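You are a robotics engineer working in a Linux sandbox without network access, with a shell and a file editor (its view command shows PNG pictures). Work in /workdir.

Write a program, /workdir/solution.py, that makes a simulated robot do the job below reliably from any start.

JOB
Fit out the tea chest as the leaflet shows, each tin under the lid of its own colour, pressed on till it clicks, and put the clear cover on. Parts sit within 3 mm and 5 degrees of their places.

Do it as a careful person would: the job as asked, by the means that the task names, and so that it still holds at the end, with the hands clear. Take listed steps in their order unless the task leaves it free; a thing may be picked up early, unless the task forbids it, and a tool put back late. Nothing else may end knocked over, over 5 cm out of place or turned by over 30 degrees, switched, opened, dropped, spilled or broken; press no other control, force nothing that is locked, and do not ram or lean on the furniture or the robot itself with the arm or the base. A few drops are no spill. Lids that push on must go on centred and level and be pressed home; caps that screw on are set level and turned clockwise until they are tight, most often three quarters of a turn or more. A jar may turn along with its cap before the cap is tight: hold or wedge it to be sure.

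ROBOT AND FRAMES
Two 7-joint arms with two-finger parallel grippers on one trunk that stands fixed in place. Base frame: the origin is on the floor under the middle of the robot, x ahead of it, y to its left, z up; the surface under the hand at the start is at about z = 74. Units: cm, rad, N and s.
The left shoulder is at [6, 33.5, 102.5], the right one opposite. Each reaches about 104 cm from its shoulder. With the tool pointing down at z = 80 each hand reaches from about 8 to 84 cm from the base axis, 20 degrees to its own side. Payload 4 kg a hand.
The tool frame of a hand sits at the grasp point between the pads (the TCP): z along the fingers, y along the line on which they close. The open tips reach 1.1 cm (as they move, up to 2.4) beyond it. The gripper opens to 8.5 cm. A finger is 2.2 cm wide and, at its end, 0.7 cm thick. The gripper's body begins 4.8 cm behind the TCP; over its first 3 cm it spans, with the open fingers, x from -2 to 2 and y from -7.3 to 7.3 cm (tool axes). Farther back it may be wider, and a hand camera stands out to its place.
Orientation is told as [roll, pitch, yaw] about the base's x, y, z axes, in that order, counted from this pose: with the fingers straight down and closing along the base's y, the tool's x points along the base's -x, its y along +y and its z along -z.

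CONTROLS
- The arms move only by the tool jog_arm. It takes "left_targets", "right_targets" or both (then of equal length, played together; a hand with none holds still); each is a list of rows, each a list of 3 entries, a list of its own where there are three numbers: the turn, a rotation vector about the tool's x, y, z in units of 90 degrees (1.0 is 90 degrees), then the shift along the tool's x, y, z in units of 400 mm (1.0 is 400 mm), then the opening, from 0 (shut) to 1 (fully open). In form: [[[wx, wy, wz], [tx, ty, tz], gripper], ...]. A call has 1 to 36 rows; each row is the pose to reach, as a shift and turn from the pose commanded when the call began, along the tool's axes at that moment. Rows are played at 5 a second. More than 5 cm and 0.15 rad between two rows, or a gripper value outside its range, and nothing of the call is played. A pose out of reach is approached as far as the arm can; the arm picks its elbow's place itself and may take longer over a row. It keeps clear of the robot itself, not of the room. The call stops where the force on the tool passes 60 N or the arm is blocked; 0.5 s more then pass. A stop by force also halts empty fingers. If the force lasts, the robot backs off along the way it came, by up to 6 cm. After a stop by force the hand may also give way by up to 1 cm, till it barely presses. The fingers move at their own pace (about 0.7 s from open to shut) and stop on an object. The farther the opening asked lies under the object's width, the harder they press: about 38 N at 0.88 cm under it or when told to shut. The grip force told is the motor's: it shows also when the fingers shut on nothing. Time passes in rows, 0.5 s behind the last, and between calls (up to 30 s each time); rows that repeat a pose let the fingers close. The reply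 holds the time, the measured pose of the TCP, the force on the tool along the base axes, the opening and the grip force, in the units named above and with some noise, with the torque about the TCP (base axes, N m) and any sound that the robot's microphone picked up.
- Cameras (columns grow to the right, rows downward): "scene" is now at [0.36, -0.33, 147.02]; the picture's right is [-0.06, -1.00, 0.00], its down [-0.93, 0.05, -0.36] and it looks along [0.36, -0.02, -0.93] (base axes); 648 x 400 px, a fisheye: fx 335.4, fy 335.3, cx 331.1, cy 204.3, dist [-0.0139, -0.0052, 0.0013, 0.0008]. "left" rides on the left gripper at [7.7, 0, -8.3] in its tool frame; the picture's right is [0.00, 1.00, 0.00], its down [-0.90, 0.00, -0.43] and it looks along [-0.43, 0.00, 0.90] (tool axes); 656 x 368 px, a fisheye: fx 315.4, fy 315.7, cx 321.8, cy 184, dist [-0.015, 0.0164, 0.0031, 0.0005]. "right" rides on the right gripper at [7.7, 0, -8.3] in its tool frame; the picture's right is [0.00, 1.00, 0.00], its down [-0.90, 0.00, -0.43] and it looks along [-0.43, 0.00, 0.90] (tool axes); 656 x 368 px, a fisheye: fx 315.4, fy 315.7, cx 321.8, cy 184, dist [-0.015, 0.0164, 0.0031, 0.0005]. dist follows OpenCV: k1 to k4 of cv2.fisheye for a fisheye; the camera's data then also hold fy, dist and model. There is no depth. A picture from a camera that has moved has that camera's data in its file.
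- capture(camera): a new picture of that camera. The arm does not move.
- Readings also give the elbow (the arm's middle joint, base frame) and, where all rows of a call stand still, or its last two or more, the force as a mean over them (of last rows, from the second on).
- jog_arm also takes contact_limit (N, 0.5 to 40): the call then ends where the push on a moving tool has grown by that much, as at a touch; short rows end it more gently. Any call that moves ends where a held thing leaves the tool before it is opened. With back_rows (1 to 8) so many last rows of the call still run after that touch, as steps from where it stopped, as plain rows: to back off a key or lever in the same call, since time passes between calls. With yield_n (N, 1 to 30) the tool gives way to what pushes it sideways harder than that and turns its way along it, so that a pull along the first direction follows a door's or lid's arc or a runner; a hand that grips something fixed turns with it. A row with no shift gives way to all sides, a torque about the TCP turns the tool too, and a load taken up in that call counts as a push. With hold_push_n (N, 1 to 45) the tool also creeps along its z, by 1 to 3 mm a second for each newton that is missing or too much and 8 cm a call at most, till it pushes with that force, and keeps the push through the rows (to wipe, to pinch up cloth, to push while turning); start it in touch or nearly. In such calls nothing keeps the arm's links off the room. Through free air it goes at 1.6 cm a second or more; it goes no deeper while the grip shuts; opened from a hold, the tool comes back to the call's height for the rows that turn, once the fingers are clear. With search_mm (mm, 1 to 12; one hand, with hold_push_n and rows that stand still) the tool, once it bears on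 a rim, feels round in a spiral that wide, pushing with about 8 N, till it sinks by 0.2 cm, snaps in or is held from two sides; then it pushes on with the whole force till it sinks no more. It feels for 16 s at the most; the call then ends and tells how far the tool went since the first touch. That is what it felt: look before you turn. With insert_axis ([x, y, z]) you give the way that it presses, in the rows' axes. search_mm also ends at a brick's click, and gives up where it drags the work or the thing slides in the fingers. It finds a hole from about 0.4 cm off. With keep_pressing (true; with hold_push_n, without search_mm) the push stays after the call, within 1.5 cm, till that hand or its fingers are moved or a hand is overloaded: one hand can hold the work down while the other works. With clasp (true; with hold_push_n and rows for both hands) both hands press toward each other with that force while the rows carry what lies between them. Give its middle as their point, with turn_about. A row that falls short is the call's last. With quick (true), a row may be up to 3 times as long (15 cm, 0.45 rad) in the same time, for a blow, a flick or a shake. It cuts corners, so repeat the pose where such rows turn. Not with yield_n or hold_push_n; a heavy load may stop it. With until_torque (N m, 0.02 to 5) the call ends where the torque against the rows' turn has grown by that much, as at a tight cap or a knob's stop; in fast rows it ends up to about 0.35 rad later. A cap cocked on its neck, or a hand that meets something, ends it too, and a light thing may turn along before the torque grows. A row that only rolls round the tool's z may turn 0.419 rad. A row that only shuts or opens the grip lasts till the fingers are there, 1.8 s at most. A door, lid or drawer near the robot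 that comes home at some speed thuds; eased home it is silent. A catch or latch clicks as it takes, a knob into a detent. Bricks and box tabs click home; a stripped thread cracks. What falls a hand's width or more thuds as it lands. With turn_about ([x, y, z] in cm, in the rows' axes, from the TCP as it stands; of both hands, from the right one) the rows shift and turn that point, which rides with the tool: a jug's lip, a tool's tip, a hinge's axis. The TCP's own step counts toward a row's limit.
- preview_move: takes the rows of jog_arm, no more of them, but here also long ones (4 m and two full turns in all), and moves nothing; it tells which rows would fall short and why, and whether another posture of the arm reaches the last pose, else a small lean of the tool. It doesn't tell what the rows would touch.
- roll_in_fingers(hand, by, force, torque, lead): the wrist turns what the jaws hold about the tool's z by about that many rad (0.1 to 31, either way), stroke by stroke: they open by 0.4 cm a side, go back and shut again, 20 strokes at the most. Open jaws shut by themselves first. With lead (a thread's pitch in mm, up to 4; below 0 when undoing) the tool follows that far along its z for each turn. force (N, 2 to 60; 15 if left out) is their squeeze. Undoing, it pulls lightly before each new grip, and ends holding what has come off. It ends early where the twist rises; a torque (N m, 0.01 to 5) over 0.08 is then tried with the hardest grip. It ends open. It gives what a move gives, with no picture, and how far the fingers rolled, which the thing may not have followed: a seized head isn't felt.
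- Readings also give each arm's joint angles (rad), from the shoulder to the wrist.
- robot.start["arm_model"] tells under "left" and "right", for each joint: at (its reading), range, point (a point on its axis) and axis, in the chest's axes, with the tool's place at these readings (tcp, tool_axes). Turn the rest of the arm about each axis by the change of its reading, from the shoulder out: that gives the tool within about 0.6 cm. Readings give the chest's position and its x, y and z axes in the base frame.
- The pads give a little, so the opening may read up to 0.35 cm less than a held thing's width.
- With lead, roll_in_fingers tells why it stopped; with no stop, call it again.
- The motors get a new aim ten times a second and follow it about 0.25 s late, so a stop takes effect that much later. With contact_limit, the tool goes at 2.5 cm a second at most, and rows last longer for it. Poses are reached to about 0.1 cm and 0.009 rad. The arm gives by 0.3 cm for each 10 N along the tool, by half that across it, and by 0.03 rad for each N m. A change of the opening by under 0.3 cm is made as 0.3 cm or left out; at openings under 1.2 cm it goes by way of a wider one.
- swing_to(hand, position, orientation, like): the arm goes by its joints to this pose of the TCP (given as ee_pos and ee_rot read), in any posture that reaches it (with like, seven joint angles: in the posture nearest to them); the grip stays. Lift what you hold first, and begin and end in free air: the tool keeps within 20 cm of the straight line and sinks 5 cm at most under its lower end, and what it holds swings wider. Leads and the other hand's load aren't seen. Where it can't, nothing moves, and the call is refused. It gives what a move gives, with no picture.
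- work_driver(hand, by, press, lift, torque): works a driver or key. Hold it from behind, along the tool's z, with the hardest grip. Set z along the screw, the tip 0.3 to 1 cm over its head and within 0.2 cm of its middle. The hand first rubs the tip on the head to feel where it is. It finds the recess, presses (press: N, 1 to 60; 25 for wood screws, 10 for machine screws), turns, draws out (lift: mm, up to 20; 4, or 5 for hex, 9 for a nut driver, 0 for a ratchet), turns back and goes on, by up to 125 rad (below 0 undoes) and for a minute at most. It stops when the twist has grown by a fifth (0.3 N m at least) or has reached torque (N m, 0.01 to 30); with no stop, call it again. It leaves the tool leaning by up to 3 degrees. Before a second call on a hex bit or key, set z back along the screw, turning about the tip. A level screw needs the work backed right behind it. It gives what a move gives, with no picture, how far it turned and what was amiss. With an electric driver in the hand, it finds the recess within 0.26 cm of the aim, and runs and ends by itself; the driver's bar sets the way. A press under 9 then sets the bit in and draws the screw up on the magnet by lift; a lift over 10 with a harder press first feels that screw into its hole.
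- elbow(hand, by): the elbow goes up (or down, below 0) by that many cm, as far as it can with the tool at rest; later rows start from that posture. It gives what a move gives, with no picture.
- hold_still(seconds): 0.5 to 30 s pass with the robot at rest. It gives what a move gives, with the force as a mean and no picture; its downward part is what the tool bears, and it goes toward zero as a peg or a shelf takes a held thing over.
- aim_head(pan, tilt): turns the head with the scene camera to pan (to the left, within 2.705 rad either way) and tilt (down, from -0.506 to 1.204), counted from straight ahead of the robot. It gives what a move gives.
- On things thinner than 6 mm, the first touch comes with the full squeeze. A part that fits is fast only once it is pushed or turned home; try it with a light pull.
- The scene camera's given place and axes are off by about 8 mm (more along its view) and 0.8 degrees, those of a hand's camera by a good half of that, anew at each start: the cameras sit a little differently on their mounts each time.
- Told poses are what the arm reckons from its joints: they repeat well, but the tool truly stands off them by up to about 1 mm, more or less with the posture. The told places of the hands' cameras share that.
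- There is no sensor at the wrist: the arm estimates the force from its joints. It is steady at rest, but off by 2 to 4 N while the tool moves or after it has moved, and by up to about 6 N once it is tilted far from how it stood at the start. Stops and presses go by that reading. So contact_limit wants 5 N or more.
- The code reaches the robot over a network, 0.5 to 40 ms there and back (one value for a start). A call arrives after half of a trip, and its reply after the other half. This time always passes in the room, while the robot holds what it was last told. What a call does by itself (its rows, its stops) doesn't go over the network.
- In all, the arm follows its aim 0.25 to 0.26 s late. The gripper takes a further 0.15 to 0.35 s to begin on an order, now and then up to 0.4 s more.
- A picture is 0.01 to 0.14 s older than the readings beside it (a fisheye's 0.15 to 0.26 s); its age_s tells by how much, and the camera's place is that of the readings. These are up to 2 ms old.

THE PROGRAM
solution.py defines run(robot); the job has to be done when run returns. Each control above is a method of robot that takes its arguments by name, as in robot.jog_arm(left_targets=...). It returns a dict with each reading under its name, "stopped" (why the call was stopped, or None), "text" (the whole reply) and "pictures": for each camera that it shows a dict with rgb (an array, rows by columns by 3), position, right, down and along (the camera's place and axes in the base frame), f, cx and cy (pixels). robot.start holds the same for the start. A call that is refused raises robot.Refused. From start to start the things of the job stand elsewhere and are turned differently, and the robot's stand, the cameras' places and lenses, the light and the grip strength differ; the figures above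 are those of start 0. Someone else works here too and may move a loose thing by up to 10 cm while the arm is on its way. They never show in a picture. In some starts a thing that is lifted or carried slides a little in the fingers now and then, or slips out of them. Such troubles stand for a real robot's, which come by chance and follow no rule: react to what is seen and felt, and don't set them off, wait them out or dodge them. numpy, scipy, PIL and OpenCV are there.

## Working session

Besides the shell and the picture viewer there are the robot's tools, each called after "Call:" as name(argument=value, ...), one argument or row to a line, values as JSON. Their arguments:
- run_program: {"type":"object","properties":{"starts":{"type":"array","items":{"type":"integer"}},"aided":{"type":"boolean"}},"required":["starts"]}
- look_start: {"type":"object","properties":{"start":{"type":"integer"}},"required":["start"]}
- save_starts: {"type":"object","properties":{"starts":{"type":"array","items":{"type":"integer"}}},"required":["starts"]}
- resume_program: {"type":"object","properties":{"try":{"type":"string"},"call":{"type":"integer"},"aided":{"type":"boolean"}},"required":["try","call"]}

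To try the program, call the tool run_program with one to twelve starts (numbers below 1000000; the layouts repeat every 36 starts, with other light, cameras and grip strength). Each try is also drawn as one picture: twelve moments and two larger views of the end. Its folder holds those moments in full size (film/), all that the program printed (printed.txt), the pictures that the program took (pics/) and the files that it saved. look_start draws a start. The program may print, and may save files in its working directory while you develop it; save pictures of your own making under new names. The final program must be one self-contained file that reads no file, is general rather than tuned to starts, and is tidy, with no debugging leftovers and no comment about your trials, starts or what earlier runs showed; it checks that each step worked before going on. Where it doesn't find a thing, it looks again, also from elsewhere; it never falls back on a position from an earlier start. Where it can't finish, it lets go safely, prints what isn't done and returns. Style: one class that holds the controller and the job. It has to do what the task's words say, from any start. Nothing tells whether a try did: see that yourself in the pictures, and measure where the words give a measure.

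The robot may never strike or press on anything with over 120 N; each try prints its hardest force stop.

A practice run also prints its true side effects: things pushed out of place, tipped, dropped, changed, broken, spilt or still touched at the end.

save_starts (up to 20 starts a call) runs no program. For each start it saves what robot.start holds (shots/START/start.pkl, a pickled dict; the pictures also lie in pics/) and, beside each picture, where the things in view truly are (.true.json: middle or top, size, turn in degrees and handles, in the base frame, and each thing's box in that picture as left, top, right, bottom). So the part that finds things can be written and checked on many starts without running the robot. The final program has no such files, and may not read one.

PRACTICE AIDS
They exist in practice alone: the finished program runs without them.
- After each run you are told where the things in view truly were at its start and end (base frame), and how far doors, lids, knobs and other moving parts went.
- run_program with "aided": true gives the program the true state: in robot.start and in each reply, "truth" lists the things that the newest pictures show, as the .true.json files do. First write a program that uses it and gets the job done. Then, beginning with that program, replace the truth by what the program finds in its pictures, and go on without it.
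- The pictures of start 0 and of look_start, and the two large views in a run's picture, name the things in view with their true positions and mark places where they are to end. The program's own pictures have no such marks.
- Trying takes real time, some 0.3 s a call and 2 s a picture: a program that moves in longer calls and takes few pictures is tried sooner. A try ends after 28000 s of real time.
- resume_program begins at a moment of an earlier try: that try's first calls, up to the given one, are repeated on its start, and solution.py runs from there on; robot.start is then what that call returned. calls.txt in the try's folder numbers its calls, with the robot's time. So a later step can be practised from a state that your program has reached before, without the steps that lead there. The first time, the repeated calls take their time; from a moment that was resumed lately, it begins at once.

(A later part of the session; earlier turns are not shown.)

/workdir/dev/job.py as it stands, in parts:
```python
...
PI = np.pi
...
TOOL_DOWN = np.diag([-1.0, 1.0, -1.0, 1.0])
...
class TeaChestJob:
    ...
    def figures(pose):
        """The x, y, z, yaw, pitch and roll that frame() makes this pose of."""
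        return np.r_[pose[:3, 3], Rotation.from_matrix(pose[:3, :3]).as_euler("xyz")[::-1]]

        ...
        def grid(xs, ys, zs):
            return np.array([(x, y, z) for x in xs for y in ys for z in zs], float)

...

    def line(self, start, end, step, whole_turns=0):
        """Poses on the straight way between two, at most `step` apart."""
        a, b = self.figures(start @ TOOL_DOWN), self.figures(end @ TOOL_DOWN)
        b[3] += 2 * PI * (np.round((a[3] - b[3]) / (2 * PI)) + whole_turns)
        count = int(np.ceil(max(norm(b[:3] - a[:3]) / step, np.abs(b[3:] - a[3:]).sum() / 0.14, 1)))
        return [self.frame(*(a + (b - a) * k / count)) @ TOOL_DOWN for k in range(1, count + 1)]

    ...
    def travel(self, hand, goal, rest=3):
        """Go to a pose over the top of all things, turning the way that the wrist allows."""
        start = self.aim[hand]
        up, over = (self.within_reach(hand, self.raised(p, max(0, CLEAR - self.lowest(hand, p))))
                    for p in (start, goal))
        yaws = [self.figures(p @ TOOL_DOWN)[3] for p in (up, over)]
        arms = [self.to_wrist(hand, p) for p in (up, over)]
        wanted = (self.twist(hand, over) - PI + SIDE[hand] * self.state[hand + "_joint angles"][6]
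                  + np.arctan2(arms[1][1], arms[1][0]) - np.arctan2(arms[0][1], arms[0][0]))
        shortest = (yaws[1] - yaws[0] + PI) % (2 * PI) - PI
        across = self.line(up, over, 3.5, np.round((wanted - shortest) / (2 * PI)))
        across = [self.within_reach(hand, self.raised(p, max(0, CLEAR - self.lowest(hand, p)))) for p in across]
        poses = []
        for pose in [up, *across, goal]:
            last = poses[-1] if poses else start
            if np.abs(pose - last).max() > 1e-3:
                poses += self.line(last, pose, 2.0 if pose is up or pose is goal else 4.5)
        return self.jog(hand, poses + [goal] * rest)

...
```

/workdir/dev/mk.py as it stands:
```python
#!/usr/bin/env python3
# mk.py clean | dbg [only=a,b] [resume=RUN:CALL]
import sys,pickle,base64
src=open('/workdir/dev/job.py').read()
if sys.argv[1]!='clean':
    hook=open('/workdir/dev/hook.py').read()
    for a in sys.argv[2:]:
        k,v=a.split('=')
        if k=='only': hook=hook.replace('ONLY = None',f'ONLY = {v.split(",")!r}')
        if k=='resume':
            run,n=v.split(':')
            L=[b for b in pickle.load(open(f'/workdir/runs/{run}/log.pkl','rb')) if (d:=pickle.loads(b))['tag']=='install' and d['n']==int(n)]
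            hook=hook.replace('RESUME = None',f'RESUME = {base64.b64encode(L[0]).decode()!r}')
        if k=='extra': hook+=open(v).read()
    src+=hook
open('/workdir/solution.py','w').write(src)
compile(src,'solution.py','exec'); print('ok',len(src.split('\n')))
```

```bash
cd /workdir && head -24 runs/006_start0/printed.txt; ls runs/006_start0/pics; cat > dev/grid.py <<'E'
#!/usr/bin/env python3
# grid.py out.png cols scale files...
import sys,cv2,numpy as np,os
out,cols,sc=sys.argv[1],int(sys.argv[2]),float(sys.argv[3]); ims=[]
for f in sys.argv[4:]:
    im=cv2.imread(f); im=(255*(im/255.)**0.8).astype(np.uint8); im=cv2.resize(im,None,fx=sc,fy=sc,interpolation=cv2.INTER_AREA if sc<1 else cv2.INTER_CUBIC)
    cv2.putText(im,os.path.basename(f)[:-4],(5,18),0,0.55,(0,255,255),1); ims.append(im)
H=max(i.shape[0] for i in ims); W=max(i.shape[1] for i in ims)
ims=[np.pad(i,((0,H-i.shape[0]),(0,W-i.shape[1]),(0,0))) for i in ims]
while len(ims)%cols: ims.append(ims[0]*0)
cv2.imwrite(out,np.vstack([np.hstack(ims[i:i+cols]) for i in range(0,len(ims),cols)]))
E
chmod +x dev/grid.py; dev/grid.py dev/a.png 2 1 runs/006_start0/pics/0{07,10,13,16}_scene.png
```

```text
  [1] t4 park>travel 20  L [ 43.56  31.22 103.62] [0.0, -0.002, 2.775] F[0.1, 0.7, 0.2] w8.52 g0.1
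  [2] t9 park>travel 20  L [ 38.75  37.84 101.26] [-0.002, -0.003, -0.742] F[0.3, 0.1, 0.4] w8.52 g0.1
  [3] t14 park>travel 20  L [34.29 43.89 99.08] [-0.002, -0.002, 1.805] F[-0.8, -0.8, 0.9] w8.52 g0.0  !! left hand out of reach, approached as far as the arm can: row 19 (row 19: joint 6, 7 at its end (1 is at the shoulder); short by 0.2 cm and 0.087 rad)
  [4] t17 park>travel 21  R [ 37.71 -30.72 103.63] [-0.003, -0.007, 1.381] F[0.2, 0.6, 0.8] w8.52 g0.0  !! right hand out of reach, approached as far as the arm can: row 11 (row 11: joint 6, 7 at its end (1 is at the shoulder); short by 1.3 cm and 0.122 rad)
  [5] t18 take_stock>overview aim_head {'pan': 0, 'tilt': 1.0}
  [6] t19 take_stock>overview hold_still {'seconds': 0.5}
  [7] look scene (overview)
    search chest 0.78 (49.27 2.12 74.00 | -78.7 0.0 0.0) err[-1.43  0.52  0.  ] 0.3deg
    search rack 0.60 (65.12 27.20 74.00 | -90.0 0.0 0.0)
    search leaflet 0.85 (77.78 1.23 74.00 | -91.9 0.0 0.0)
    search red tin 0.22 (47.72 -43.04 74.00 | 136.8 0.0 0.0) err[ -8.68 -96.44   0.  ]
    search green tin 0.97 (29.72 17.04 74.00 | -148.5 0.0 0.0) err[-0.78  0.94  0.  ]
    search yellow tin 0.69 (27.72 42.08 74.00 | -121.5 0.0 0.0) err[-0.58  1.18  0.  ]
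    search blue tin 0.71 (49.28 35.36 74.00 | -143.2 0.0 0.0) err[-0.92  0.76  0.  ]
    search white tin 0.90 (54.20 23.24 74.00 | -156.0 0.0 0.0) err[-0.7   0.94  0.  ]
    search purple tin 0.28 (82.08 -4.40 74.00 | 176.9 0.0 0.0) err[ 25.68 -49.1    0.  ]
    search red lid 0.92 (44.80 -38.96 74.00 | 137.7 0.0 0.0) err[-1.1   0.94  0.05]
    search green lid 0.93 (62.04 -48.72 74.00 | 141.0 0.0 0.0) err[-0.46  0.88  0.05]
    search yellow lid 0.97 (40.04 -22.04 74.00 | 150.0 0.0 0.0) err[-1.16  0.96  0.05]
    search blue lid 0.98 (65.52 -14.48 74.00 | 167.2 0.0 0.0)
    search white lid 0.97 (62.00 -29.36 74.00 | 154.0 0.0 0.0)
    search purple lid 0.97 (51.44 -20.08 74.00 | 157.9 0.0 0.0)
    search scoop 0.76 (68.24 7.48 74.00 | -79.0 0.0 0.0) err[-1.56  0.68  0.  ] -8.0deg
    search cover 0.80 (38.40 11.00 74.00 | 74.0 0.0 0.0) err[-41.3  46.8   0. ] -4.0deg
000_left.json
000_left.png
000_right.json
000_right.png
000_scene.json
000_scene.png
010_scene.json
010_scene.png
013_scene.json
013_scene.png
016_scene.json
016_scene.png
019_scene.json
019_scene.png[ WARN:0@0.006] global loadsave.cpp:275 findDecoder imread_('runs/006_start0/pics/007_scene.png'): can't open/read file: check file path/integrity
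Traceback (most recent call last):
  File "/workdir/dev/grid.py", line 6, in <module>
    im=cv2.imread(f); im=(255*(im/255.)**0.8).astype(np.uint8); im=cv2.resize(im,None,fx=sc,fy=sc,interpolation=cv2.INTER_AREA if sc<1 else cv2.INTER_CUBIC)
                               ~~^~~~~
TypeError: unsupported operand type(s) for /: 'NoneType' and 'float'
```

View /workdir/dev/a.png

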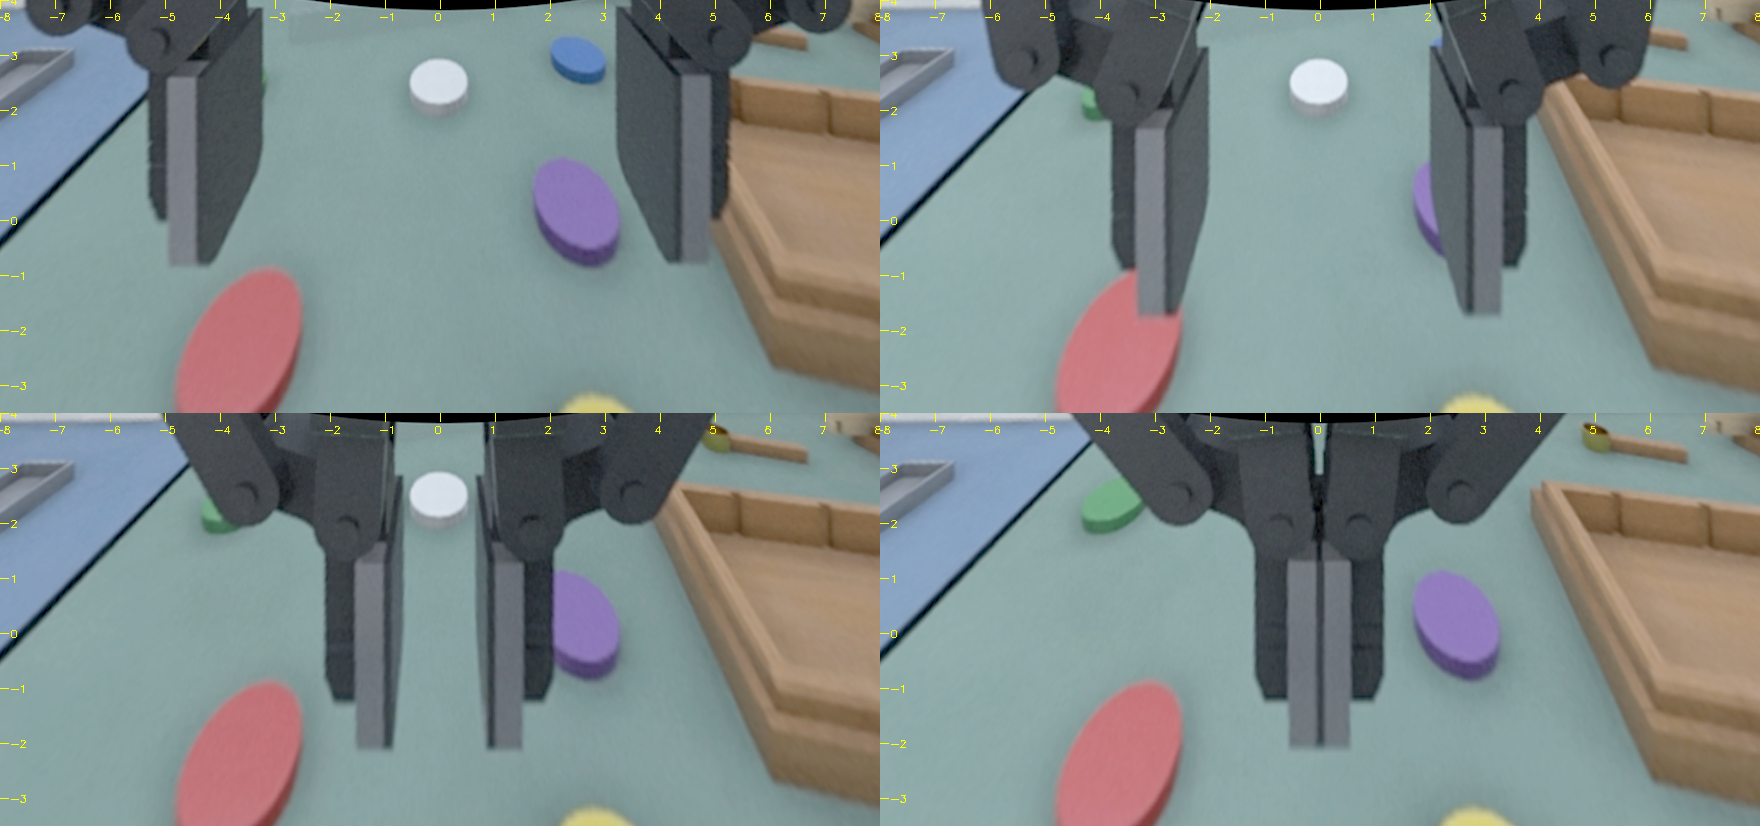

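```bash
cd /workdir && cat runs/006_start0/calls.txt; dev/grid.py dev/a.png 2 1 runs/006_start0/pics/0{10,13,16,19}_scene.png
```

```text
1 4.5 s jog_arm
2 9.1 s jog_arm
3 14.2 s jog_arm
4 17.1 s jog_arm
5 18.3 s aim_head
6 19.3 s hold_still
7 19.3 s capture
8 22.1 s aim_head
9 23.1 s hold_still
10 23.1 s capture
11 24.6 s aim_head
12 25.6 s hold_still
13 25.6 s capture
14 26.9 s aim_head
15 27.9 s hold_still
16 27.9 s capture
17 32.8 s jog_arm
18 36.9 s jog_arm
19 41.6 s jog_arm
20 45.1 s jog_arm
```

View /workdir/dev/a.png

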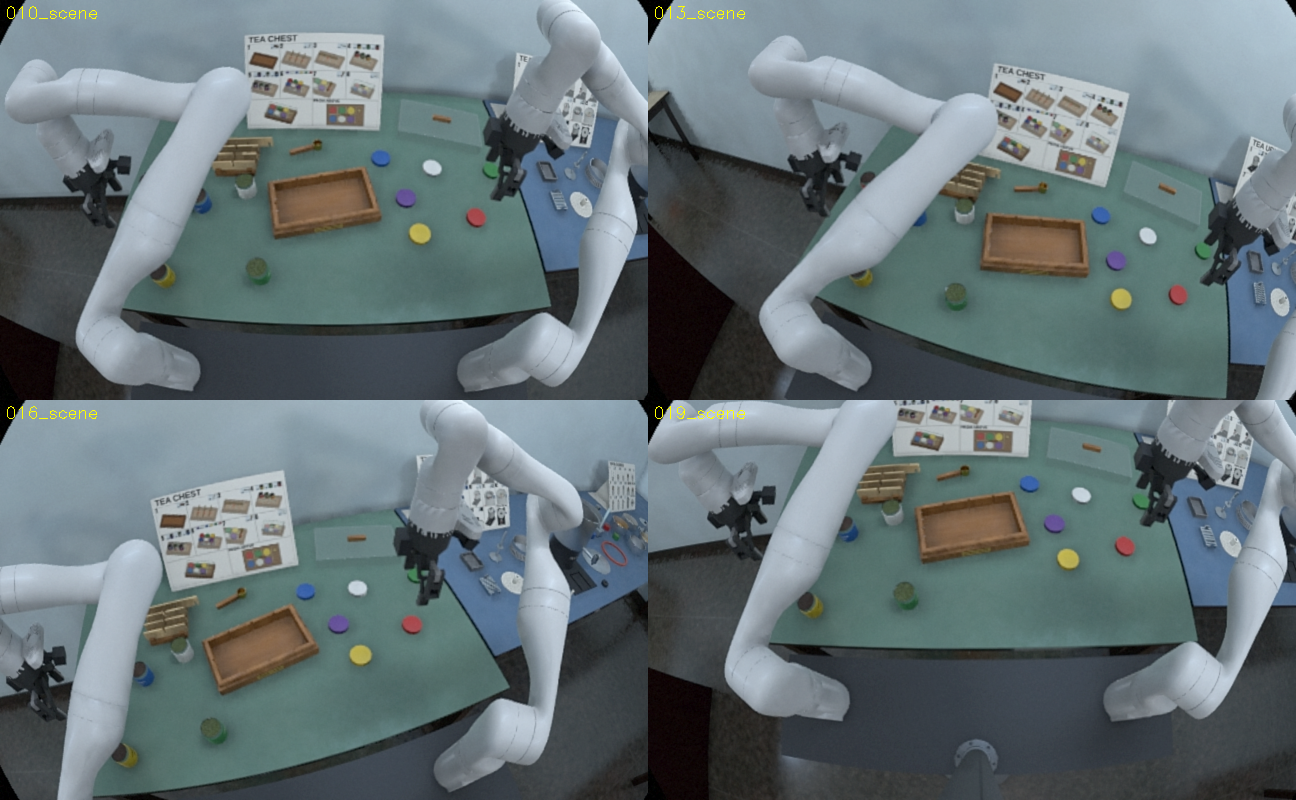

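```bash
cd /workdir && python3 - <<'E'
p='/workdir/dev/job.py'; s=open(p).read()
s=s.replace('''    def line(self, start, end, step, whole_turns=0):
        """Poses on the straight way between two, at most `step` apart."""
        a, b = self.figures(start @ TOOL_DOWN), self.figures(end @ TOOL_DOWN)
        b[3] += 2 * PI * (np.round((a[3] - b[3]) / (2 * PI)) + whole_turns)
''','''    def line(self, start, end, step, turn=0.0):
        """Poses at most `step` apart on the straight way between two, with a yaw of about `turn`."""
        a, b = self.figures(start @ TOOL_DOWN), self.figures(end @ TOOL_DOWN)
        b[3] += 2 * PI * np.round((a[3] + turn - b[3]) / (2 * PI))
''')
s=s.replace('''        yaws = [self.figures(p @ TOOL_DOWN)[3] for p in (up, over)]
''','')
s=s.replace('''        shortest = (yaws[1] - yaws[0] + PI) % (2 * PI) - PI
        across = self.line(up, over, 3.5, np.round((wanted - shortest) / (2 * PI)))
''','''        across = self.line(up, over, 3.5, wanted)
''')
open(p,'w').write(s)
E
dev/mk.py dbg
```

```text
ok 1017
```

Call:
run_program(
  starts=[0],
  aided=true,
)

```text
start 0: the program ran to its end; ended at 351 s after 177 calls; force stops 0; side effects: none; picture: runs/007_start0/film.png
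truly, at the start (base frame, cm): tea chest middle [50.7, 1.6, 76.1], turned -79.0 degrees; short divider middle [61.6, 26.9, 77.5], turned -91.0 degrees; short divider middle [64.6, 26.8, 77.5], turned -91.0 degrees; short divider middle [67.6, 26.8, 77.5], turned -91.0 degrees; long divider middle [70.6, 26.7, 77.5], turned -91.0 degrees; red tea tin middle [56.4, 53.4, 76.6], turned -93.0 degrees; green tea tin middle [30.5, 16.1, 76.6], turned 10.0 degrees; yellow tea tin middle [28.3, 40.9, 76.6], turned 19.0 degrees; blue tea tin middle [50.2, 34.6, 76.6], turned -108.0 degrees; white tea tin middle [54.9, 22.3, 76.6], turned 67.0 degrees; purple tea tin middle [56.4, 44.7, 76.6], turned 112.0 degrees; tea scoop middle [69.8, 6.8, 75.1], turned -161.0 degrees; clear chest cover middle [79.7, -35.8, 77.0], turned 78.0 degrees; red tin lid middle [45.9, -39.9, 74.6], turned -133.0 degrees; green tin lid middle [62.5, -49.6, 74.6], turned 58.0 degrees; yellow tin lid middle [41.2, -23.0, 74.6], turned 61.0 degrees
truly, at the end (base frame, cm): tea chest middle [50.7, 1.6, 76.1], turned -79.0 degrees; short divider middle [49.6, 7.1, 76.4], turned -169.0 degrees; short divider middle [50.9, 0.7, 76.4], turned -169.0 degrees; short divider middle [52.2, -5.7, 76.4], turned -169.0 degrees; long divider middle [50.4, 3.4, 76.4], turned -79.0 degrees; red tea tin middle [52.0, 11.0, 77.3], turned -155.0 degrees; green tea tin middle [30.5, 16.1, 76.6], turned 10.0 degrees; yellow tea tin middle [28.3, 40.9, 76.6], turned 19.0 degrees; blue tea tin middle [50.0, 40.1, 76.6], turned -104.0 degrees; white tea tin middle [54.9, 22.3, 76.6], turned 67.0 degrees; purple tea tin middle [56.4, 44.7, 76.6], turned 112.0 degrees; tea scoop middle [69.8, 6.8, 75.1], turned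 -161.0 degrees; clear chest cover middle [79.7, -35.8, 77.0], turned 78.0 degrees; red tin lid middle [45.9, -39.9, 74.6], turned -133.0 degrees; green tin lid middle [62.5, -49.6, 74.6], turned 58.0 degrees; yellow tin lid middle [41.2, -23.0, 74.6], turned 61.0 degrees
312 park>travel 22  R [ 32.04 -46.95  97.96] [0.005, 0.005, 3.14] F[1.5, 1.1, -1.4] w8.52 g0.1
  [157] t313 pick>overview aim_head {'pan': 0, 'tilt': 1.0}
  [158] t314 pick>overview hold_still {'seconds': 0.5}
  [159] look scene (overview)
    search green tin 0.97 (29.72 16.96 74.00 | -148.6 0.0 0.0) err[-0.78  0.86  0.  ]
    plan green tin right cost 3.0 pick (28.73 17.20 80.59 | 166.4 28.6 0.0)
  [160] t319 pick>travel 22  R [28.99 17.22 86.84] [0.004, 0.504, 2.903] F[0.2, 0.1, 0.6] w8.52 g0.0
  [161] look right (pick)
    search green tin 0.09 (30.28 15.84 74.00 | 22.4 0.0 0.0) err[-0.22 -0.26  0.  ]
  [162] t324 park>travel 22  R [ 31.98 -46.95  97.92] [0.001, 0.002, 3.138] F[0.6, 0.1, -0.8] w8.52 g0.0
  [163] t325 pick>overview aim_head {'pan': 0, 'tilt': 1.0}
  [164] t326 pick>overview hold_still {'seconds': 0.5}
  [165] look scene (overview)
    search green tin 0.97 (29.76 16.96 74.00 | -148.7 0.0 0.0) err[-0.74  0.86  0.  ]
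    plan green tin right cost 3.1 pick (28.77 17.20 80.59 | 166.3 28.6 0.0)
  [166] t331 pick>travel 22  R [29.08 17.18 86.83] [0.008, 0.501, 2.899] F[0.7, 0.2, -0.5] w8.52 g0.0
  [167] look right (pick)
    search green tin 0.09 (30.24 15.88 74.00 | 18.6 0.0 0.0) err[-0.26 -0.22  0.  ]
  [168] t336 park>travel 22  R [ 31.99 -46.96  97.93] [0.0, 0.004, 3.134] F[-0.4, 0.4, -0.1] w8.52 g0.2
  [169] t337 pick>overview aim_head {'pan': 0, 'tilt': 1.0}
  [170] t338 pick>overview hold_still {'seconds': 0.5}
  [171] look scene (overview)
    search green tin 0.97 (29.72 16.96 74.00 | -148.6 0.0 0.0) err[-0.78  0.86  0.  ]
    plan green tin right cost 3.0 pick (28.73 17.20 80.59 | 166.4 28.6 0.0)
  [172] t344 pick>travel 22  R [29.09 17.24 86.89] [0.0, 0.504, 2.903] F[1.7, 0.7, 2.1] w8.52 g0.0
  [173] look right (pick)
    search green tin 0.09 (30.20 15.96 74.00 | 16.8 0.0 0.0) err[-0.3  -0.14  0.  ]
  [174] t349 park>travel 22  R [ 32.04 -46.97  97.93] [0.004, 0.003, 3.138] F[0.0, 1.2, -0.6] w8.52 g0.1
  [175] t350 pick>overview aim_head {'pan': 0, 'tilt': 1.0}
  [176] t351 pick>overview hold_still {'seconds': 0.5}
  [177] look scene (overview)
    search green tin 0.97 (29.72 17.04 74.00 | -148.5 0.0 0.0) err[-0.78  0.94  0.  ]
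    plan green tin right cost 3.0 pick (28.73 17.28 80.59 | 166.5 28.6 0.0)
Stopped: the green tin could not be put in its place
Not done: green tin, yellow tin, blue tin, white tin, purple tin, red lid, green lid, yellow lid, blue lid, white lid, purple lid, scoop, cover
calls 177 cpu 15 robot time 350.6
```

```bash
cd /workdir && sed -n 1,215p runs/007_start0/printed.txt | cut -c1-210
```

```text
  [1] t5 park>travel 21  L [33.42 45.09 98.72] [0.004, -0.002, 2.868] F[-0.6, -0.1, -0.6] w8.52 g0.1
  [2] t6 park>travel 5  L [32.01 46.94 98.  ] [0.003, -0.004, 3.14] F[-0.5, -1.6, -0.4] w8.52 g0.1
  [3] t11 park>travel 21  R [ 32.88 -44.51  98.9 ] [-0.004, 0.0, -2.874] F[-0.5, 0.7, -1.1] w8.52 g0.0
  [4] t12 park>travel 5  R [ 32.01 -46.96  98.05] [-0.003, 0.0, -3.14] F[0.1, -0.7, -0.4] w8.52 g0.0
  [5] t14 take_stock>overview aim_head {'pan': 0, 'tilt': 1.0}
  [6] t15 take_stock>overview hold_still {'seconds': 0.5}
  [7] look scene (overview)
    search chest 0.78 (49.27 2.27 74.00 | 101.4 0.0 0.0) err[-1.43  0.67  0.  ] 0.4deg
    search rack 0.82 (65.24 27.44 74.00 | -90.1 0.0 0.0)
    search leaflet 0.84 (77.78 1.23 74.00 | -91.9 0.0 0.0)
    search red tin 0.91 (55.52 54.20 74.00 | -134.7 0.0 0.0) err[-0.88  0.8   0.  ]
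    search green tin 0.97 (29.72 17.04 74.00 | -148.5 0.0 0.0) err[-0.78  0.94  0.  ]
    search yellow tin 0.83 (27.52 42.08 74.00 | -121.3 0.0 0.0) err[-0.78  1.18  0.  ]
    search blue tin 0.96 (49.40 35.48 74.00 | -143.2 0.0 0.0) err[-0.8   0.88  0.  ]
    search white tin 0.90 (54.20 23.20 74.00 | -156.1 0.0 0.0) err[-0.7  0.9  0. ]
    search purple tin 0.96 (55.52 45.52 74.00 | -139.7 0.0 0.0) err[-0.88  0.82  0.  ]
    search red lid 0.92 (44.88 -38.88 74.00 | 137.8 0.0 0.0) err[-1.02  1.02  0.05]
    search green lid 0.99 (61.88 -49.12 74.00 | 140.7 0.0 0.0) err[-0.62  0.48  0.05]
    search yellow lid 0.97 (40.08 -22.00 74.00 | 150.0 0.0 0.0) err[-1.12  1.    0.05]
    search blue lid 0.98 (65.40 -14.68 74.00 | 167.0 0.0 0.0)
    search white lid 0.96 (62.00 -29.32 74.00 | 154.0 0.0 0.0)
    search purple lid 0.97 (51.48 -20.00 74.00 | 158.0 0.0 0.0)
    search scoop 0.77 (68.24 7.60 74.00 | -79.0 0.0 0.0) err[-1.56  0.8   0.  ] -8.0deg
    search cover 0.80 (38.32 11.00 74.00 | -105.2 0.0 0.0) err[-41.38  46.8    0.  ] -3.2deg
  [8] t21 calibrate>travel 21  R [46.4   0.38 89.85] [-0.003, -0.005, -0.278] F[-0.9, 1.0, -0.1] w8.52 g0.1
  [9] t22 calibrate>travel 4  R [47.14  2.54 89.48] [-0.002, -0.005, -0.147] F[-0.2, 1.4, -1.1] w8.52 g0.0
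  [10] look right (calibrate)
  [11] t25 calibrate>travel 15  R [49.6   4.45 89.54] [0.001, 0.0, -1.697] F[-0.5, -0.1, 0.0] w8.52 g0.1
  [12] look right (calibrate)
  [13] t29 calibrate>travel 15  R [51.45  2.   89.55] [-0.004, 0.002, 3.042] F[0.3, 2.1, -1.1] w8.52 g0.0
  [14] look right (calibrate)
  [15] t32 calibrate>travel 15  R [49.13  0.1  89.51] [-0.005, -0.002, 1.485] F[-0.1, -0.2, -1.9] w8.52 g0.1
  [16] look right (calibrate)
    search chest 0.81 (51.43 0.68 74.00 | -79.0 0.0 0.0) err[ 0.73 -0.92  0.  ] -0.0deg
    fit chest 0.74 (50.87 1.70 74.00 | -78.7 0.0 0.0) err[0.17 0.1  0.  ] 0.3deg
    fit chest 0.83 (50.88 1.76 74.00 | -78.7 0.0 0.0) err[0.18 0.16 0.  ] 0.3deg
    fit chest 0.83 (50.72 1.54 74.00 | -78.7 0.0 0.0) err[ 0.02 -0.06  0.  ] 0.3deg shift (0.05 -0.20 0.50 | -0.2 -0.0 -0.5)
    fit chest 0.94 (50.72 1.54 74.00 | -78.5 0.0 0.0) err[ 0.02 -0.06  0.  ] 0.5deg shift (-0.02 -0.02 -0.00 | -0.2 0.1 -0.1)
  [17] t38 park>travel 18  R [ 31.97 -46.99  97.99] [0.003, 0.003, 3.138] F[1.6, 2.3, -0.1] w8.52 g0.1
  [18] t42 calibrate>travel 21  L [47.8   3.08 89.92] [0.005, 0.0, 0.316] F[1.1, -0.6, 0.9] w8.52 g0.1
  [19] t44 calibrate>travel 4  L [48.59  1.09 89.5 ] [0.003, 0.002, 0.184] F[-0.4, 0.2, -0.1] w8.52 g0.1
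  [20] look left (calibrate)
  [21] t47 calibrate>travel 15  L [51.1  -0.71 89.49] [0.002, 0.0, 1.728] F[-1.0, 0.1, 0.1] w8.52 g0.0
  [22] look left (calibrate)
  [23] t51 calibrate>travel 15  L [52.95  1.8  89.53] [0.002, -0.002, -3.0] F[-0.7, -1.3, -0.2] w8.52 g0.1
  [24] look left (calibrate)
  [25] t54 calibrate>travel 15  L [50.45  3.66 89.51] [0.004, -0.003, -1.456] F[0.0, -0.2, 0.3] w8.52 g0.0
  [26] look left (calibrate)
    search chest 0.82 (51.22 2.57 74.00 | 101.3 0.0 0.0) err[0.52 0.97 0.  ] 0.3deg
    fit chest 0.50 (51.32 1.74 74.00 | 100.9 0.0 0.0) err[0.62 0.14 0.  ] -0.1deg
    fit chest 0.62 (51.26 1.73 74.00 | 101.1 0.0 0.0) err[0.56 0.13 0.  ] 0.1deg
    fit chest 0.85 (50.68 1.55 74.00 | 101.1 0.0 0.0) err[-0.02 -0.05  0.  ] 0.1deg shift (-0.48 0.32 0.59 | -0.1 -0.5 0.0)
    fit chest 0.96 (50.68 1.55 74.00 | 101.0 0.0 0.0) err[-0.02 -0.05  0.  ] 0.0deg shift (-0.06 0.01 -0.01 | 0.1 0.1 0.0)
=== short divider (call 26)
    plan short divider left cost 5.1 pick (60.74 27.45 80.14 | -90.1 0.0 0.0)
  [27] t58 pick>travel 11  L [60.79 27.42 86.64] [-0.002, -0.002, -1.576] F[-0.9, -0.8, -0.6] w8.52 g0.0
  [28] look left (pick)
    search rack 0.88 (66.08 26.32 74.00 | -92.6 0.0 0.0)
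    fit short divider 1.00 (61.60 27.04 75.80 | -91.3 0.0 0.0) err[0.   0.14 0.  ] -0.3deg
    fit short divider 1.00 (61.60 27.04 75.80 | -91.3 0.0 0.0) err[0.   0.14 0.  ] -0.3deg
    plan short divider left cost 5.1 pick (61.60 27.04 80.14 | -91.3 0.0 0.0)
  [29] t60 pick>move 4  L [61.59 26.99 82.85] [0.002, 0.0, -1.594] F[-0.2, 0.7, 0.0] w1.88 g0.0
  [30] t62 pick>move 6 {'contact_limit': 10} L [61.66 27.05 80.14] [0.002, 0.0, -1.594] F[-0.3, -0.8, 0.3] w1.88 g0.1
  [31] t63 pick>set_opening 2  L [61.65 27.05 80.14] [0.0, 0.0, -1.594] F[-0.6, -0.8, 0.5] w0.48 g35.4
  [32] t64 pick>move 3  L [61.62 27.03 82.14] [0.002, 0.0, -1.594] F[0.1, -0.7, -0.5] w0.48 g35.2
  [33] t68 place>travel 17  L [49.66  7.04 85.04] [-0.002, 0.002, -2.944] F[-0.9, -0.2, 0.5] w0.48 g35.6
  [34] look left (place)
    fit short divider 1.00 (49.66 7.02 80.70 | -168.7 0.1 -0.1) err[0.16 0.02 0.  ] 0.3deg truetilt 1
    fit chest 0.98 (50.70 1.55 74.00 | -78.8 0.0 0.0) err[ 0.   -0.05  0.  ] 0.2deg
    fit chest 0.98 (50.70 1.56 74.00 | -78.8 0.0 0.0) err[ 0.   -0.04  0.  ] 0.2deg
  [35] t70 place>move 4  L [49.59  7.05 83.03] [-0.002, 0.0, -2.944] F[-0.5, 0.1, 0.8] w0.48 g35.2
  [36] t72 place>move 11 {'contact_limit': 8} L [49.66  7.03 79.01] [-0.002, 0.0, -2.944] F[-0.9, 0.3, 6.4] w0.48 g35.3
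  [37] t74 release>set_opening 2  L [49.63  7.04 79.02] [-0.002, 0.0, -2.944] F[0.5, -0.2, 0.6] w1.48 g0.1
  [38] t75 release>move 3  L [49.64  7.03 82.16] [-0.002, 0.0, -2.944] F[-1.6, 0.0, -1.8] w1.48 g0.1
=== short divider (call 38)
    plan short divider left cost 5.1 pick (64.58 26.39 80.14 | -92.6 0.0 0.0)
  [39] t79 pick>travel 15  L [64.54 26.35 86.63] [-0.003, 0.0, -1.618] F[-1.9, -1.2, -0.1] w8.52 g0.1
  [40] look left (pick)
    search rack 0.90 (66.20 26.68 74.00 | -90.0 0.0 0.0)
    fit short divider 1.00 (64.57 26.86 75.80 | -91.3 0.0 0.0) err[-0.03  0.06  0.  ] -0.3deg
    fit short divider 1.00 (64.58 26.85 75.80 | -91.4 0.0 0.0) err[-0.02  0.05  0.  ] -0.4deg
    plan short divider left cost 4.4 pick (64.58 26.85 80.14 | -91.4 0.0 0.0)
  [41] t81 pick>move 4  L [64.63 26.82 82.83] [0.004, 0.0, -1.597] F[-0.2, -1.5, -0.1] w1.88 g0.1
  [42] t83 pick>move 6 {'contact_limit': 10} L [64.61 26.8  80.15] [0.004, 0.0, -1.597] F[-0.9, 0.2, 1.1] w1.88 g0.0
  [43] t84 pick>set_opening 2  L [64.61 26.8  80.16] [0.004, 0.0, -1.597] F[-1.3, 0.1, 1.5] w0.48 g34.9
  [44] t85 pick>move 3  L [64.56 26.82 82.22] [0.004, 0.0, -1.597] F[-0.2, -0.7, -1.0] w0.48 g35.2
  [45] t89 place>travel 17  L [50.88  0.6  85.04] [0.002, 0.0, -2.945] F[-1.2, -0.1, 0.4] w0.48 g35.3
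  [46] look left (place)
    fit short divider 1.00 (50.94 0.58 80.68 | -168.9 0.0 0.1) err[ 0.04 -0.02 -0.02] 0.1deg
    fit chest 0.95 (50.71 1.53 74.00 | -78.8 0.0 0.0) err[ 0.01 -0.07  0.  ] 0.2deg
    fit chest 0.95 (50.71 1.53 74.00 | -78.8 0.0 0.0) err[ 0.01 -0.07  0.  ] 0.2deg
  [47] t90 place>move 4  L [50.83  0.67 83.07] [0.002, 0.0, -2.945] F[-1.4, 0.0, 1.6] w0.48 g35.4
  [48] t93 place>move 11 {'contact_limit': 8} L [50.84  0.67 79.05] [0.002, 0.0, -2.945] F[-1.4, 0.6, 7.1] w0.48 g35.9
  [49] t95 release>set_opening 2  L [50.84  0.68 79.05] [0.002, 0.0, -2.945] F[0.2, -0.3, 1.4] w1.48 g0.1
  [50] t96 release>move 3  L [50.87  0.61 82.25] [0.003, 0.002, -2.945] F[-0.9, -0.7, -1.3] w1.48 g0.2
=== short divider (call 50)
    plan short divider left cost 5.2 pick (67.70 26.68 80.14 | -90.0 0.0 0.0)
  [51] t100 pick>travel 15  L [67.75 26.66 86.66] [0.0, 0.0, -1.572] F[-1.5, -1.1, -0.4] w8.52 g0.1
  [52] look left (pick)
    search rack 0.91 (66.24 26.92 74.00 | -91.3 0.0 0.0)
    fit short divider 1.00 (67.61 26.88 75.80 | -91.3 0.0 0.0) err[0.01 0.08 0.  ] -0.3deg
    fit short divider 0.98 (67.59 26.88 75.80 | -91.3 0.0 0.0) err[-0.01  0.08  0.  ] -0.3deg
    plan short divider left cost 4.2 pick (67.59 26.88 80.14 | -91.3 0.0 0.0)
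  [53] t102 pick>move 4  L [67.62 26.84 82.85] [-0.002, 0.0, -1.597] F[-0.7, -0.9, 1.1] w1.92 g0.1
  [54] t104 pick>move 6 {'contact_limit': 10} L [67.66 26.86 80.13] [-0.003, 0.0, -1.597] F[0.1, 0.3, 0.7] w1.92 g0.0
  [55] t105 pick>set_opening 2  L [67.65 26.86 80.13] [-0.003, 0.0, -1.597] F[0.0, 0.2, 0.9] w0.48 g35.1
  [56] t106 pick>move 3  L [67.64 26.86 82.19] [-0.002, 0.0, -1.597] F[-1.4, -0.6, 0.3] w0.48 g35.3
  [57] t110 place>travel 18  L [52.13 -5.77 85.08] [0.0, 0.002, -2.943] F[-0.4, -1.2, 0.1] w0.48 g35.5
  [58] look left (place)
    fit short divider 1.00 (52.16 -5.79 80.75 | -168.7 0.1 -0.0) err[0.15 0.01 0.05] 0.3deg
    fit chest 0.96 (50.71 1.54 74.00 | -78.9 0.0 0.0) err[ 0.01 -0.06  0.  ] 0.1deg
    fit chest 0.96 (50.71 1.54 74.00 | -78.9 0.0 0.0) err[ 0.01 -0.06  0.  ] 0.1deg
  [59] t112 place>move 4  L [52.11 -5.69 83.06] [0.0, 0.002, -2.943] F[-1.7, -0.4, 0.3] w0.48 g36.3
  [60] t114 place>move 11 {'contact_limit': 8} L [52.13 -5.73 79.04] [0.0, 0.002, -2.943] F[-2.2, 1.5, 6.1] w0.48 g35.4
  [61] t116 release>set_opening 2  L [52.12 -5.73 79.03] [0.0, 0.0, -2.943] F[-1.2, 0.2, 0.9] w1.48 g0.1
  [62] t117 release>move 3  L [52.14 -5.74 82.22] [0.002, 0.002, -2.943] F[0.2, -1.4, -1.1] w1.48 g0.0
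=== long divider (call 62)
    plan long divider left cost 1.2 pick (70.78 28.77 80.14 | -91.3 0.0 0.0)
  [63] t121 pick>travel 17  L [70.8  28.73 86.68] [-0.001, -0.003, -1.592] F[-1.5, -0.3, -0.4] w8.52 g0.0
  [64] look left (pick)
    search rack 0.93 (65.92 26.48 74.00 | -91.3 0.0 0.0)
    fit long divider 1.00 (70.56 26.65 75.80 | -91.4 0.0 0.0) err[-0.04 -0.05  0.  ] -0.4deg
    fit long divider 1.00 (70.56 26.65 75.80 | -91.4 0.0 0.0) err[-0.04 -0.05  0.  ] -0.4deg
    plan long divider left cost 1.2 pick (70.61 28.60 80.14 | -91.4 0.0 0.0)
  [65] t123 pick>move 4  L [70.62 28.6  82.84] [-0.003, -0.003, -1.592] F[-0.8, 0.7, 0.8] w1.88 g0.0
  [66] t125 pick>move 6 {'contact_limit': 10} L [70.61 28.6  80.16] [-0.005, -0.005, -1.592] F[-1.3, 0.1, 1.6] w1.88 g0.1
  [67] t127 pick>set_opening 2  L [70.64 28.55 80.18] [0.004, -0.004, -1.592] F[-2.2, -0.6, 0.8] w0.48 g35.5
  [68] t128 pick>move 3  L [70.66 28.58 82.22] [0.005, -0.004, -1.592] F[-0.2, -1.1, -1.3] w0.48 g35.4
  [69] t132 place>travel 16  L [49.97  5.22 85.14] [0.0, 0.003, -1.382] F[-0.4, -0.2, 0.1] w0.48 g35.3
  [70] look left (place)
    fit long divider 1.00 (50.32 3.38 80.75 | -79.5 0.2 -0.0) err[ 0.02 -0.12  0.05] -0.5deg truetilt 1
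    fit chest 0.97 (50.69 1.53 74.00 | -78.9 0.0 0.0) err[-0.01 -0.07  0.  ] 0.1deg
    fit chest 0.97 (50.70 1.51 74.00 | -78.9 0.0 0.0) err[-0.   -0.09  0.  ] 0.1deg
  [71] t133 place>move 4  L [50.02  5.11 83.12] [0.0, 0.004, -1.374] F[-0.5, -0.8, 0.2] w0.48 g34.6
  [72] t136 place>move 11 {'contact_limit': 8} L [50.04  5.18 79.09] [0.0, -0.002, -1.372] F[-1.3, 0.7, 1.4] w0.48 g35.2  !! stopped in row 11 (left hand): the force on the tool changed by as much as was asked;
  [73] t137 release>set_opening 2  L [50.04  5.18 79.09] [0.0, -0.002, -1.372] F[-1.3, 0.6, 1.4] w1.48 g0.1
  [74] t138 release>move 3  L [49.99  5.13 82.63] [0.0, -0.003, -1.372] F[-1.2, -1.1, -0.3] w1.48 g0.0
=== red tin (call 74)
    plan red tin left cost 0.8 pick (55.52 54.20 80.32 | -164.7 0.0 0.0)
  [75] t143 pick>travel 19  L [55.45 54.14 86.85] [0.0, 0.003, -2.874] F[-0.6, -0.5, 0.0] w8.52 g0.0
  [76] look left (pick)
    search red tin 0.74 (56.12 53.20 74.00 | 28.9 0.0 0.0) err[-0.28 -0.2   0.  ]
    fit red tin 1.00 (56.36 53.34 74.00 | 28.9 0.0 0.0) err[-0.04 -0.06  0.  ]
    fit red tin 1.00 (56.37 53.34 74.00 | 28.9 0.0 0.0) err[-0.03 -0.06  0.  ]
    plan red tin left cost 0.6 pick (56.37 53.34 80.32 | -151.1 0.0 0.0)
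  [77] t145 pick>move 5  L [56.3  53.28 82.89] [0.004, 0.002, -2.637] F[-0.9, -1.2, 0.1] w6.92 g0.3
  [78] t146 pick>move 5 {'contact_limit': 10} L [56.31 53.27 80.34] [0.004, 0.002, -2.637] F[-0.7, -0.3, 0.8] w6.92 g0.1
  [79] t148 pick>set_opening 2  L [56.31 53.28 80.36] [0.004, 0.002, -2.637] F[-0.6, -0.5, 1.0] w4.88 g31.8
  [80] t149 pick>move 3  L [56.32 53.25 82.4 ] [0.004, 0.002, -2.637] F[-1.4, -0.9, -0.9] w4.88 g32.0
  [81] t154 place>travel 21  L [52.04 10.81 87.09] [0.0, -0.002, 2.55] F[-0.1, 0.2, -0.2] w4.88 g32.1
  [82] look left (place)
    fit red tin 1.00 (52.15 10.72 80.87 | 146.1 -0.4 -0.0) err[ 0.06 -0.09  0.17]
    fit chest 0.95 (50.63 1.57 74.00 | -78.9 0.0 0.0) err[-0.07 -0.03  0.  ] 0.1deg
    fit chest 0.96 (50.63 1.57 74.00 | -78.9 0.0 0.0) err[-0.07 -0.03  0.  ] 0.1deg
  [83] t155 place>move 4  L [51.86 10.98 84.97] [-0.005, 0.002, 2.55] F[-0.7, -0.7, 1.0] w4.88 g31.7
  [84] t158 place>move 11 {'contact_limit': 8} L [51.91 10.95 81.09] [-0.004, 0.002, 2.55] F[-1.1, -0.2, 1.6] w4.88 g31.7  !! stopped in row 11 (left hand): the force on the tool changed by as much as was asked
  [85] t159 release>set_opening 2  L [51.9  10.95 81.08] [-0.004, 0.002, 2.55] F[-0.8, -0.6, 0.8] w5.88 g0.0
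  [86] t160 release>move 3  L [51.89 10.99 84.55] [-0.004, 0.002, 2.55] F[-1.5, 0.1, -0.8] w5.88 g0.1
=== green tin (call 86)
    plan green tin right cost 3.0 pick (28.73 17.28 80.59 | 166.5 28.6 0.0)
  [87] t164 park>travel 16  L [31.95 46.98 97.85] [0.002, -0.002, -3.14] F[-0.2, 0.5, 0.8] w5.88 g0.0
  [88] t170 pick>travel 22  R [28.99 17.27 86.93] [0.002, 0.503, 2.905] F[1.7, 0.5, -0.6] w8.52 g0.1
  [89] look right (pick)
    search green tin 0.10 (30.24 15.92 74.00 | 20.6 0.0 0.0) err[-0.26 -0.18  0.  ]
  [90] t175 park>travel 22  R [ 31.96 -46.98  98.01] [0.005, 0.007, 3.137] F[0.2, 1.2, -0.5] w8.52 g0.1
  [91] t176 pick>overview aim_head {'pan': 0, 'tilt': 1.0}
  [92] t177 pick>overview hold_still {'seconds': 0.5}
  [93] look scene (overview)
    search green tin 0.97 (29.72 17.04 74.00 | -148.5 0.0 0.0) err[-0.78  0.94  0.  ]
    plan green tin right cost 3.0 pick (28.73 17.28 80.59 | 166.5 28.6 0.0)
  [94] t182 pick>travel 22  R [29.   17.27 86.9 ] [-0.002, 0.501, 2.9] F[1.8, 0.1, 0.4] w8.52 g0.1
  [95] look right (pick)
    search green tin 0.10 (30.20 15.96 74.00 | 17.3 0.0 0.0) err[-0.3  -0.14  0.  ]
  [96] t188 park>travel 22  R [ 31.91 -46.99  97.94] [0.005, 0.005, 3.135] F[0.6, 1.5, -1.1] w8.52 g0.0
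  [97] t189 pick>overview aim_head {'pan': 0, 'tilt': 1.0}
  [98] t190 pick>overview hold_still {'seconds': 0.5}
  [99] look scene (overview)
    search green tin 0.97 (29.76 17.00 74.00 | -148.6 0.0 0.0) err[-0.74  0.9   0.  ]
    plan green tin right cost 3.0 pick (28.77 17.24 80.59 | 166.4 28.6 0.0)
  [100] t195 pick>travel 22  R [29.05 17.25 86.9 ] [0.002, 0.501, 2.904] F[2.4, -0.2, 1.0] w8.52 g0.0
  [101] look right (pick)
    search green tin 0.09 (30.16 16.00 74.00 | 15.9 0.0 0.0) err[-0.34 -0.1   0.  ]
  [102] t200 park>travel 22  R [ 31.96 -47.01  98.03] [0.005, 0.002, 3.138] F[0.2, 1.5, -1.8] w8.52 g0.2
  [103] t201 pick>overview aim_head {'pan': 0, 'tilt': 1.0}
  [104] t202 pick>overview hold_still {'seconds': 0.5}
  [105] look scene (overview)
    search green tin 0.97 (29.72 17.04 74.00 | -148.5 0.0 0.0) err[-0.78  0.94  0.  ]
    plan green tin right cost 3.0 pick (28.73 17.28 80.59 | 166.5 28.6 0.0)
  [106] t208 pick>travel 22  R [29.   17.29 86.91] [0.002, 0.503, 2.904] F[1.5, 1.9, -0.1] w8.52 g0.1
  [107] look right (pick)
    search green tin 0.09 (30.24 15.92 74.00 | 21.0 0.0 0.0) err[-0.26 -0.18  0.  ]
  [108] t213 park>travel 22  R [ 31.92 -46.98  97.98] [0.002, 0.004, 3.139] F[1.3, 0.4, -0.4] w8.52 g0.1
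  [109] t214 pick>overview aim_head {'pan': 0, 'tilt': 1.0}
  [110] t215 pick>overview hold_still {'seconds': 0.5}
  [111] look scene (overview)
    search green tin 0.97 (29.76 17.00 74.00 | -148.6 0.0 0.0) err[-0.74  0.9   0.  ]
    plan green tin right cost 3.0 pick (28.77 17.24 80.59 | 166.4 28.6 0.0)
  [112] t220 pick>travel 22  R [29.06 17.24 86.9 ] [0.005, 0.506, 2.901] F[2.5, 1.0, 1.6] w8.52 g0.0
  [113] look right (pick)
    search green tin 0.09 (30.20 16.00 74.00 | 17.1 0.0 0.0) err[-0.3 -0.1  0. ]
  [114] t225 park>travel 22  R [ 31.98 -46.98  97.95] [0.0, 0.002, 3.136] F[-0.5, -0.5, -1.3] w8.52 g0.1
  [115] t226 pick>overview aim_head {'pan': 0, 'tilt': 1.0}
  [116] t227 pick>overview hold_still {'seconds': 0.5}
  [117] look scene (overview)
    search green tin 0.97 (29.76 17.00 74.00 | -148.6 0.0 0.0) err[-0.74  0.9   0.  ]
    plan green tin right cost 3.0 pick (28.77 17.24 80.59 | 166.4 28.6 0.0)
    plan green tin right cost 3.0 pick (28.77 17.24 80.59 | 166.4 28.6 0.0)
  [118] t232 pick>travel 22  R [29.06 17.26 86.92] [0.003, 0.501, 2.904] F[1.1, 1.5, 0.2] w8.52 g0.1
  [119] look right (pick)
    search green tin 0.09 (30.20 16.00 74.00 | 16.7 0.0 0.0) err[-0.3 -0.1  0. ]
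  [120] t238 park>travel 22  R [ 31.96 -47.01  97.99] [0.002, 0.002, 3.14] F[0.0, 1.0, -1.2] w8.52 g0.0
  [121] t239 pick>overview aim_head {'pan': 0, 'tilt': 1.0}
  [122] t240 pick>overview hold_still {'seconds': 0.5}
  [123] look scene (overview)
    search green tin 0.97 (29.76 17.00 74.00 | -148.6 0.0 0.0) err[-0.74  0.9   0.  ]
```

View /workdir/runs/007_start0/film.png

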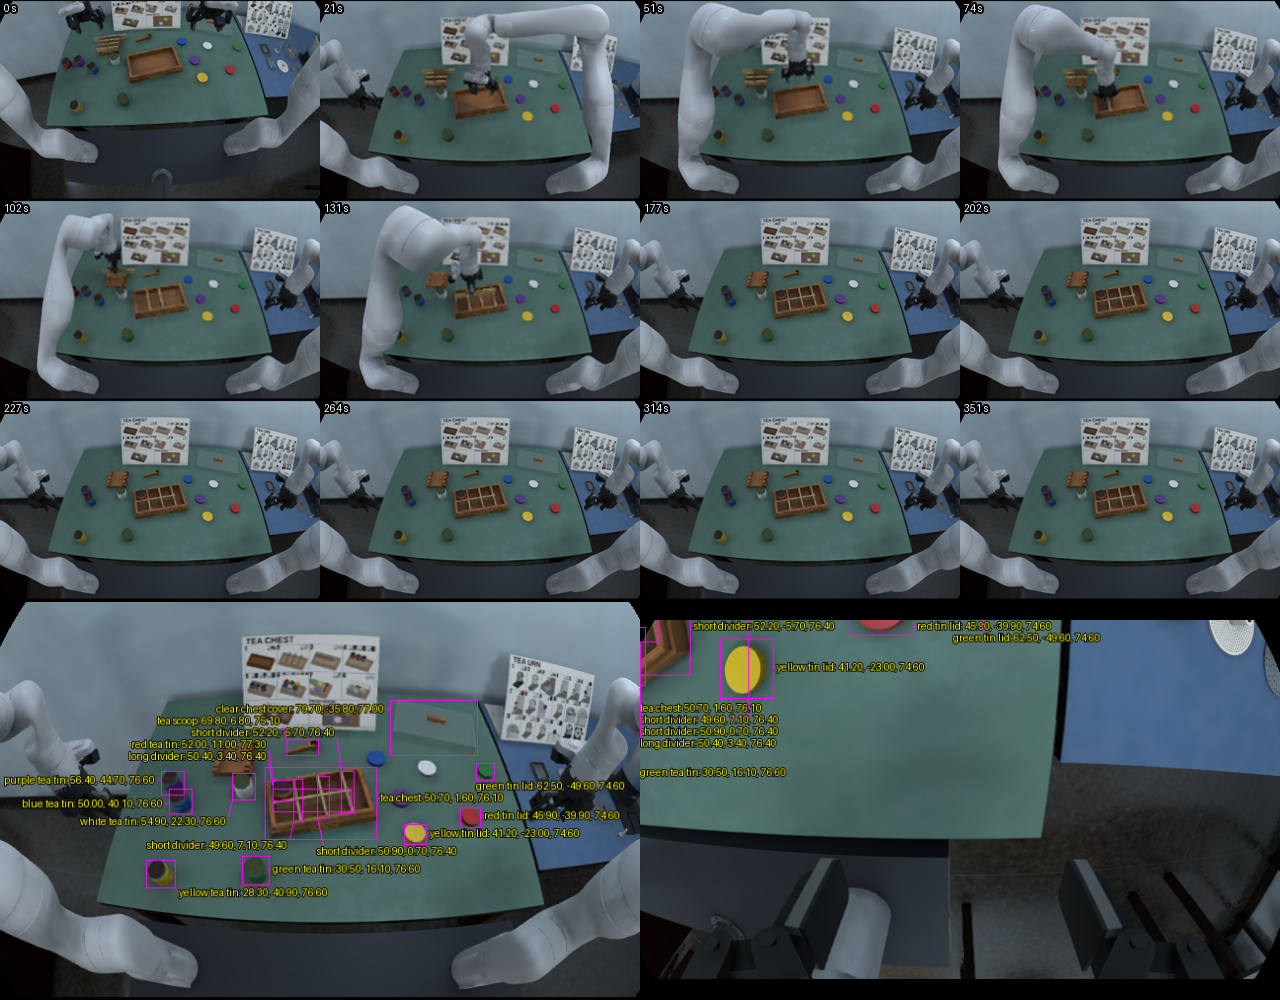

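```bash
cd /workdir && dev/mk.py dbg only=none
```

```text
ok 1017
```

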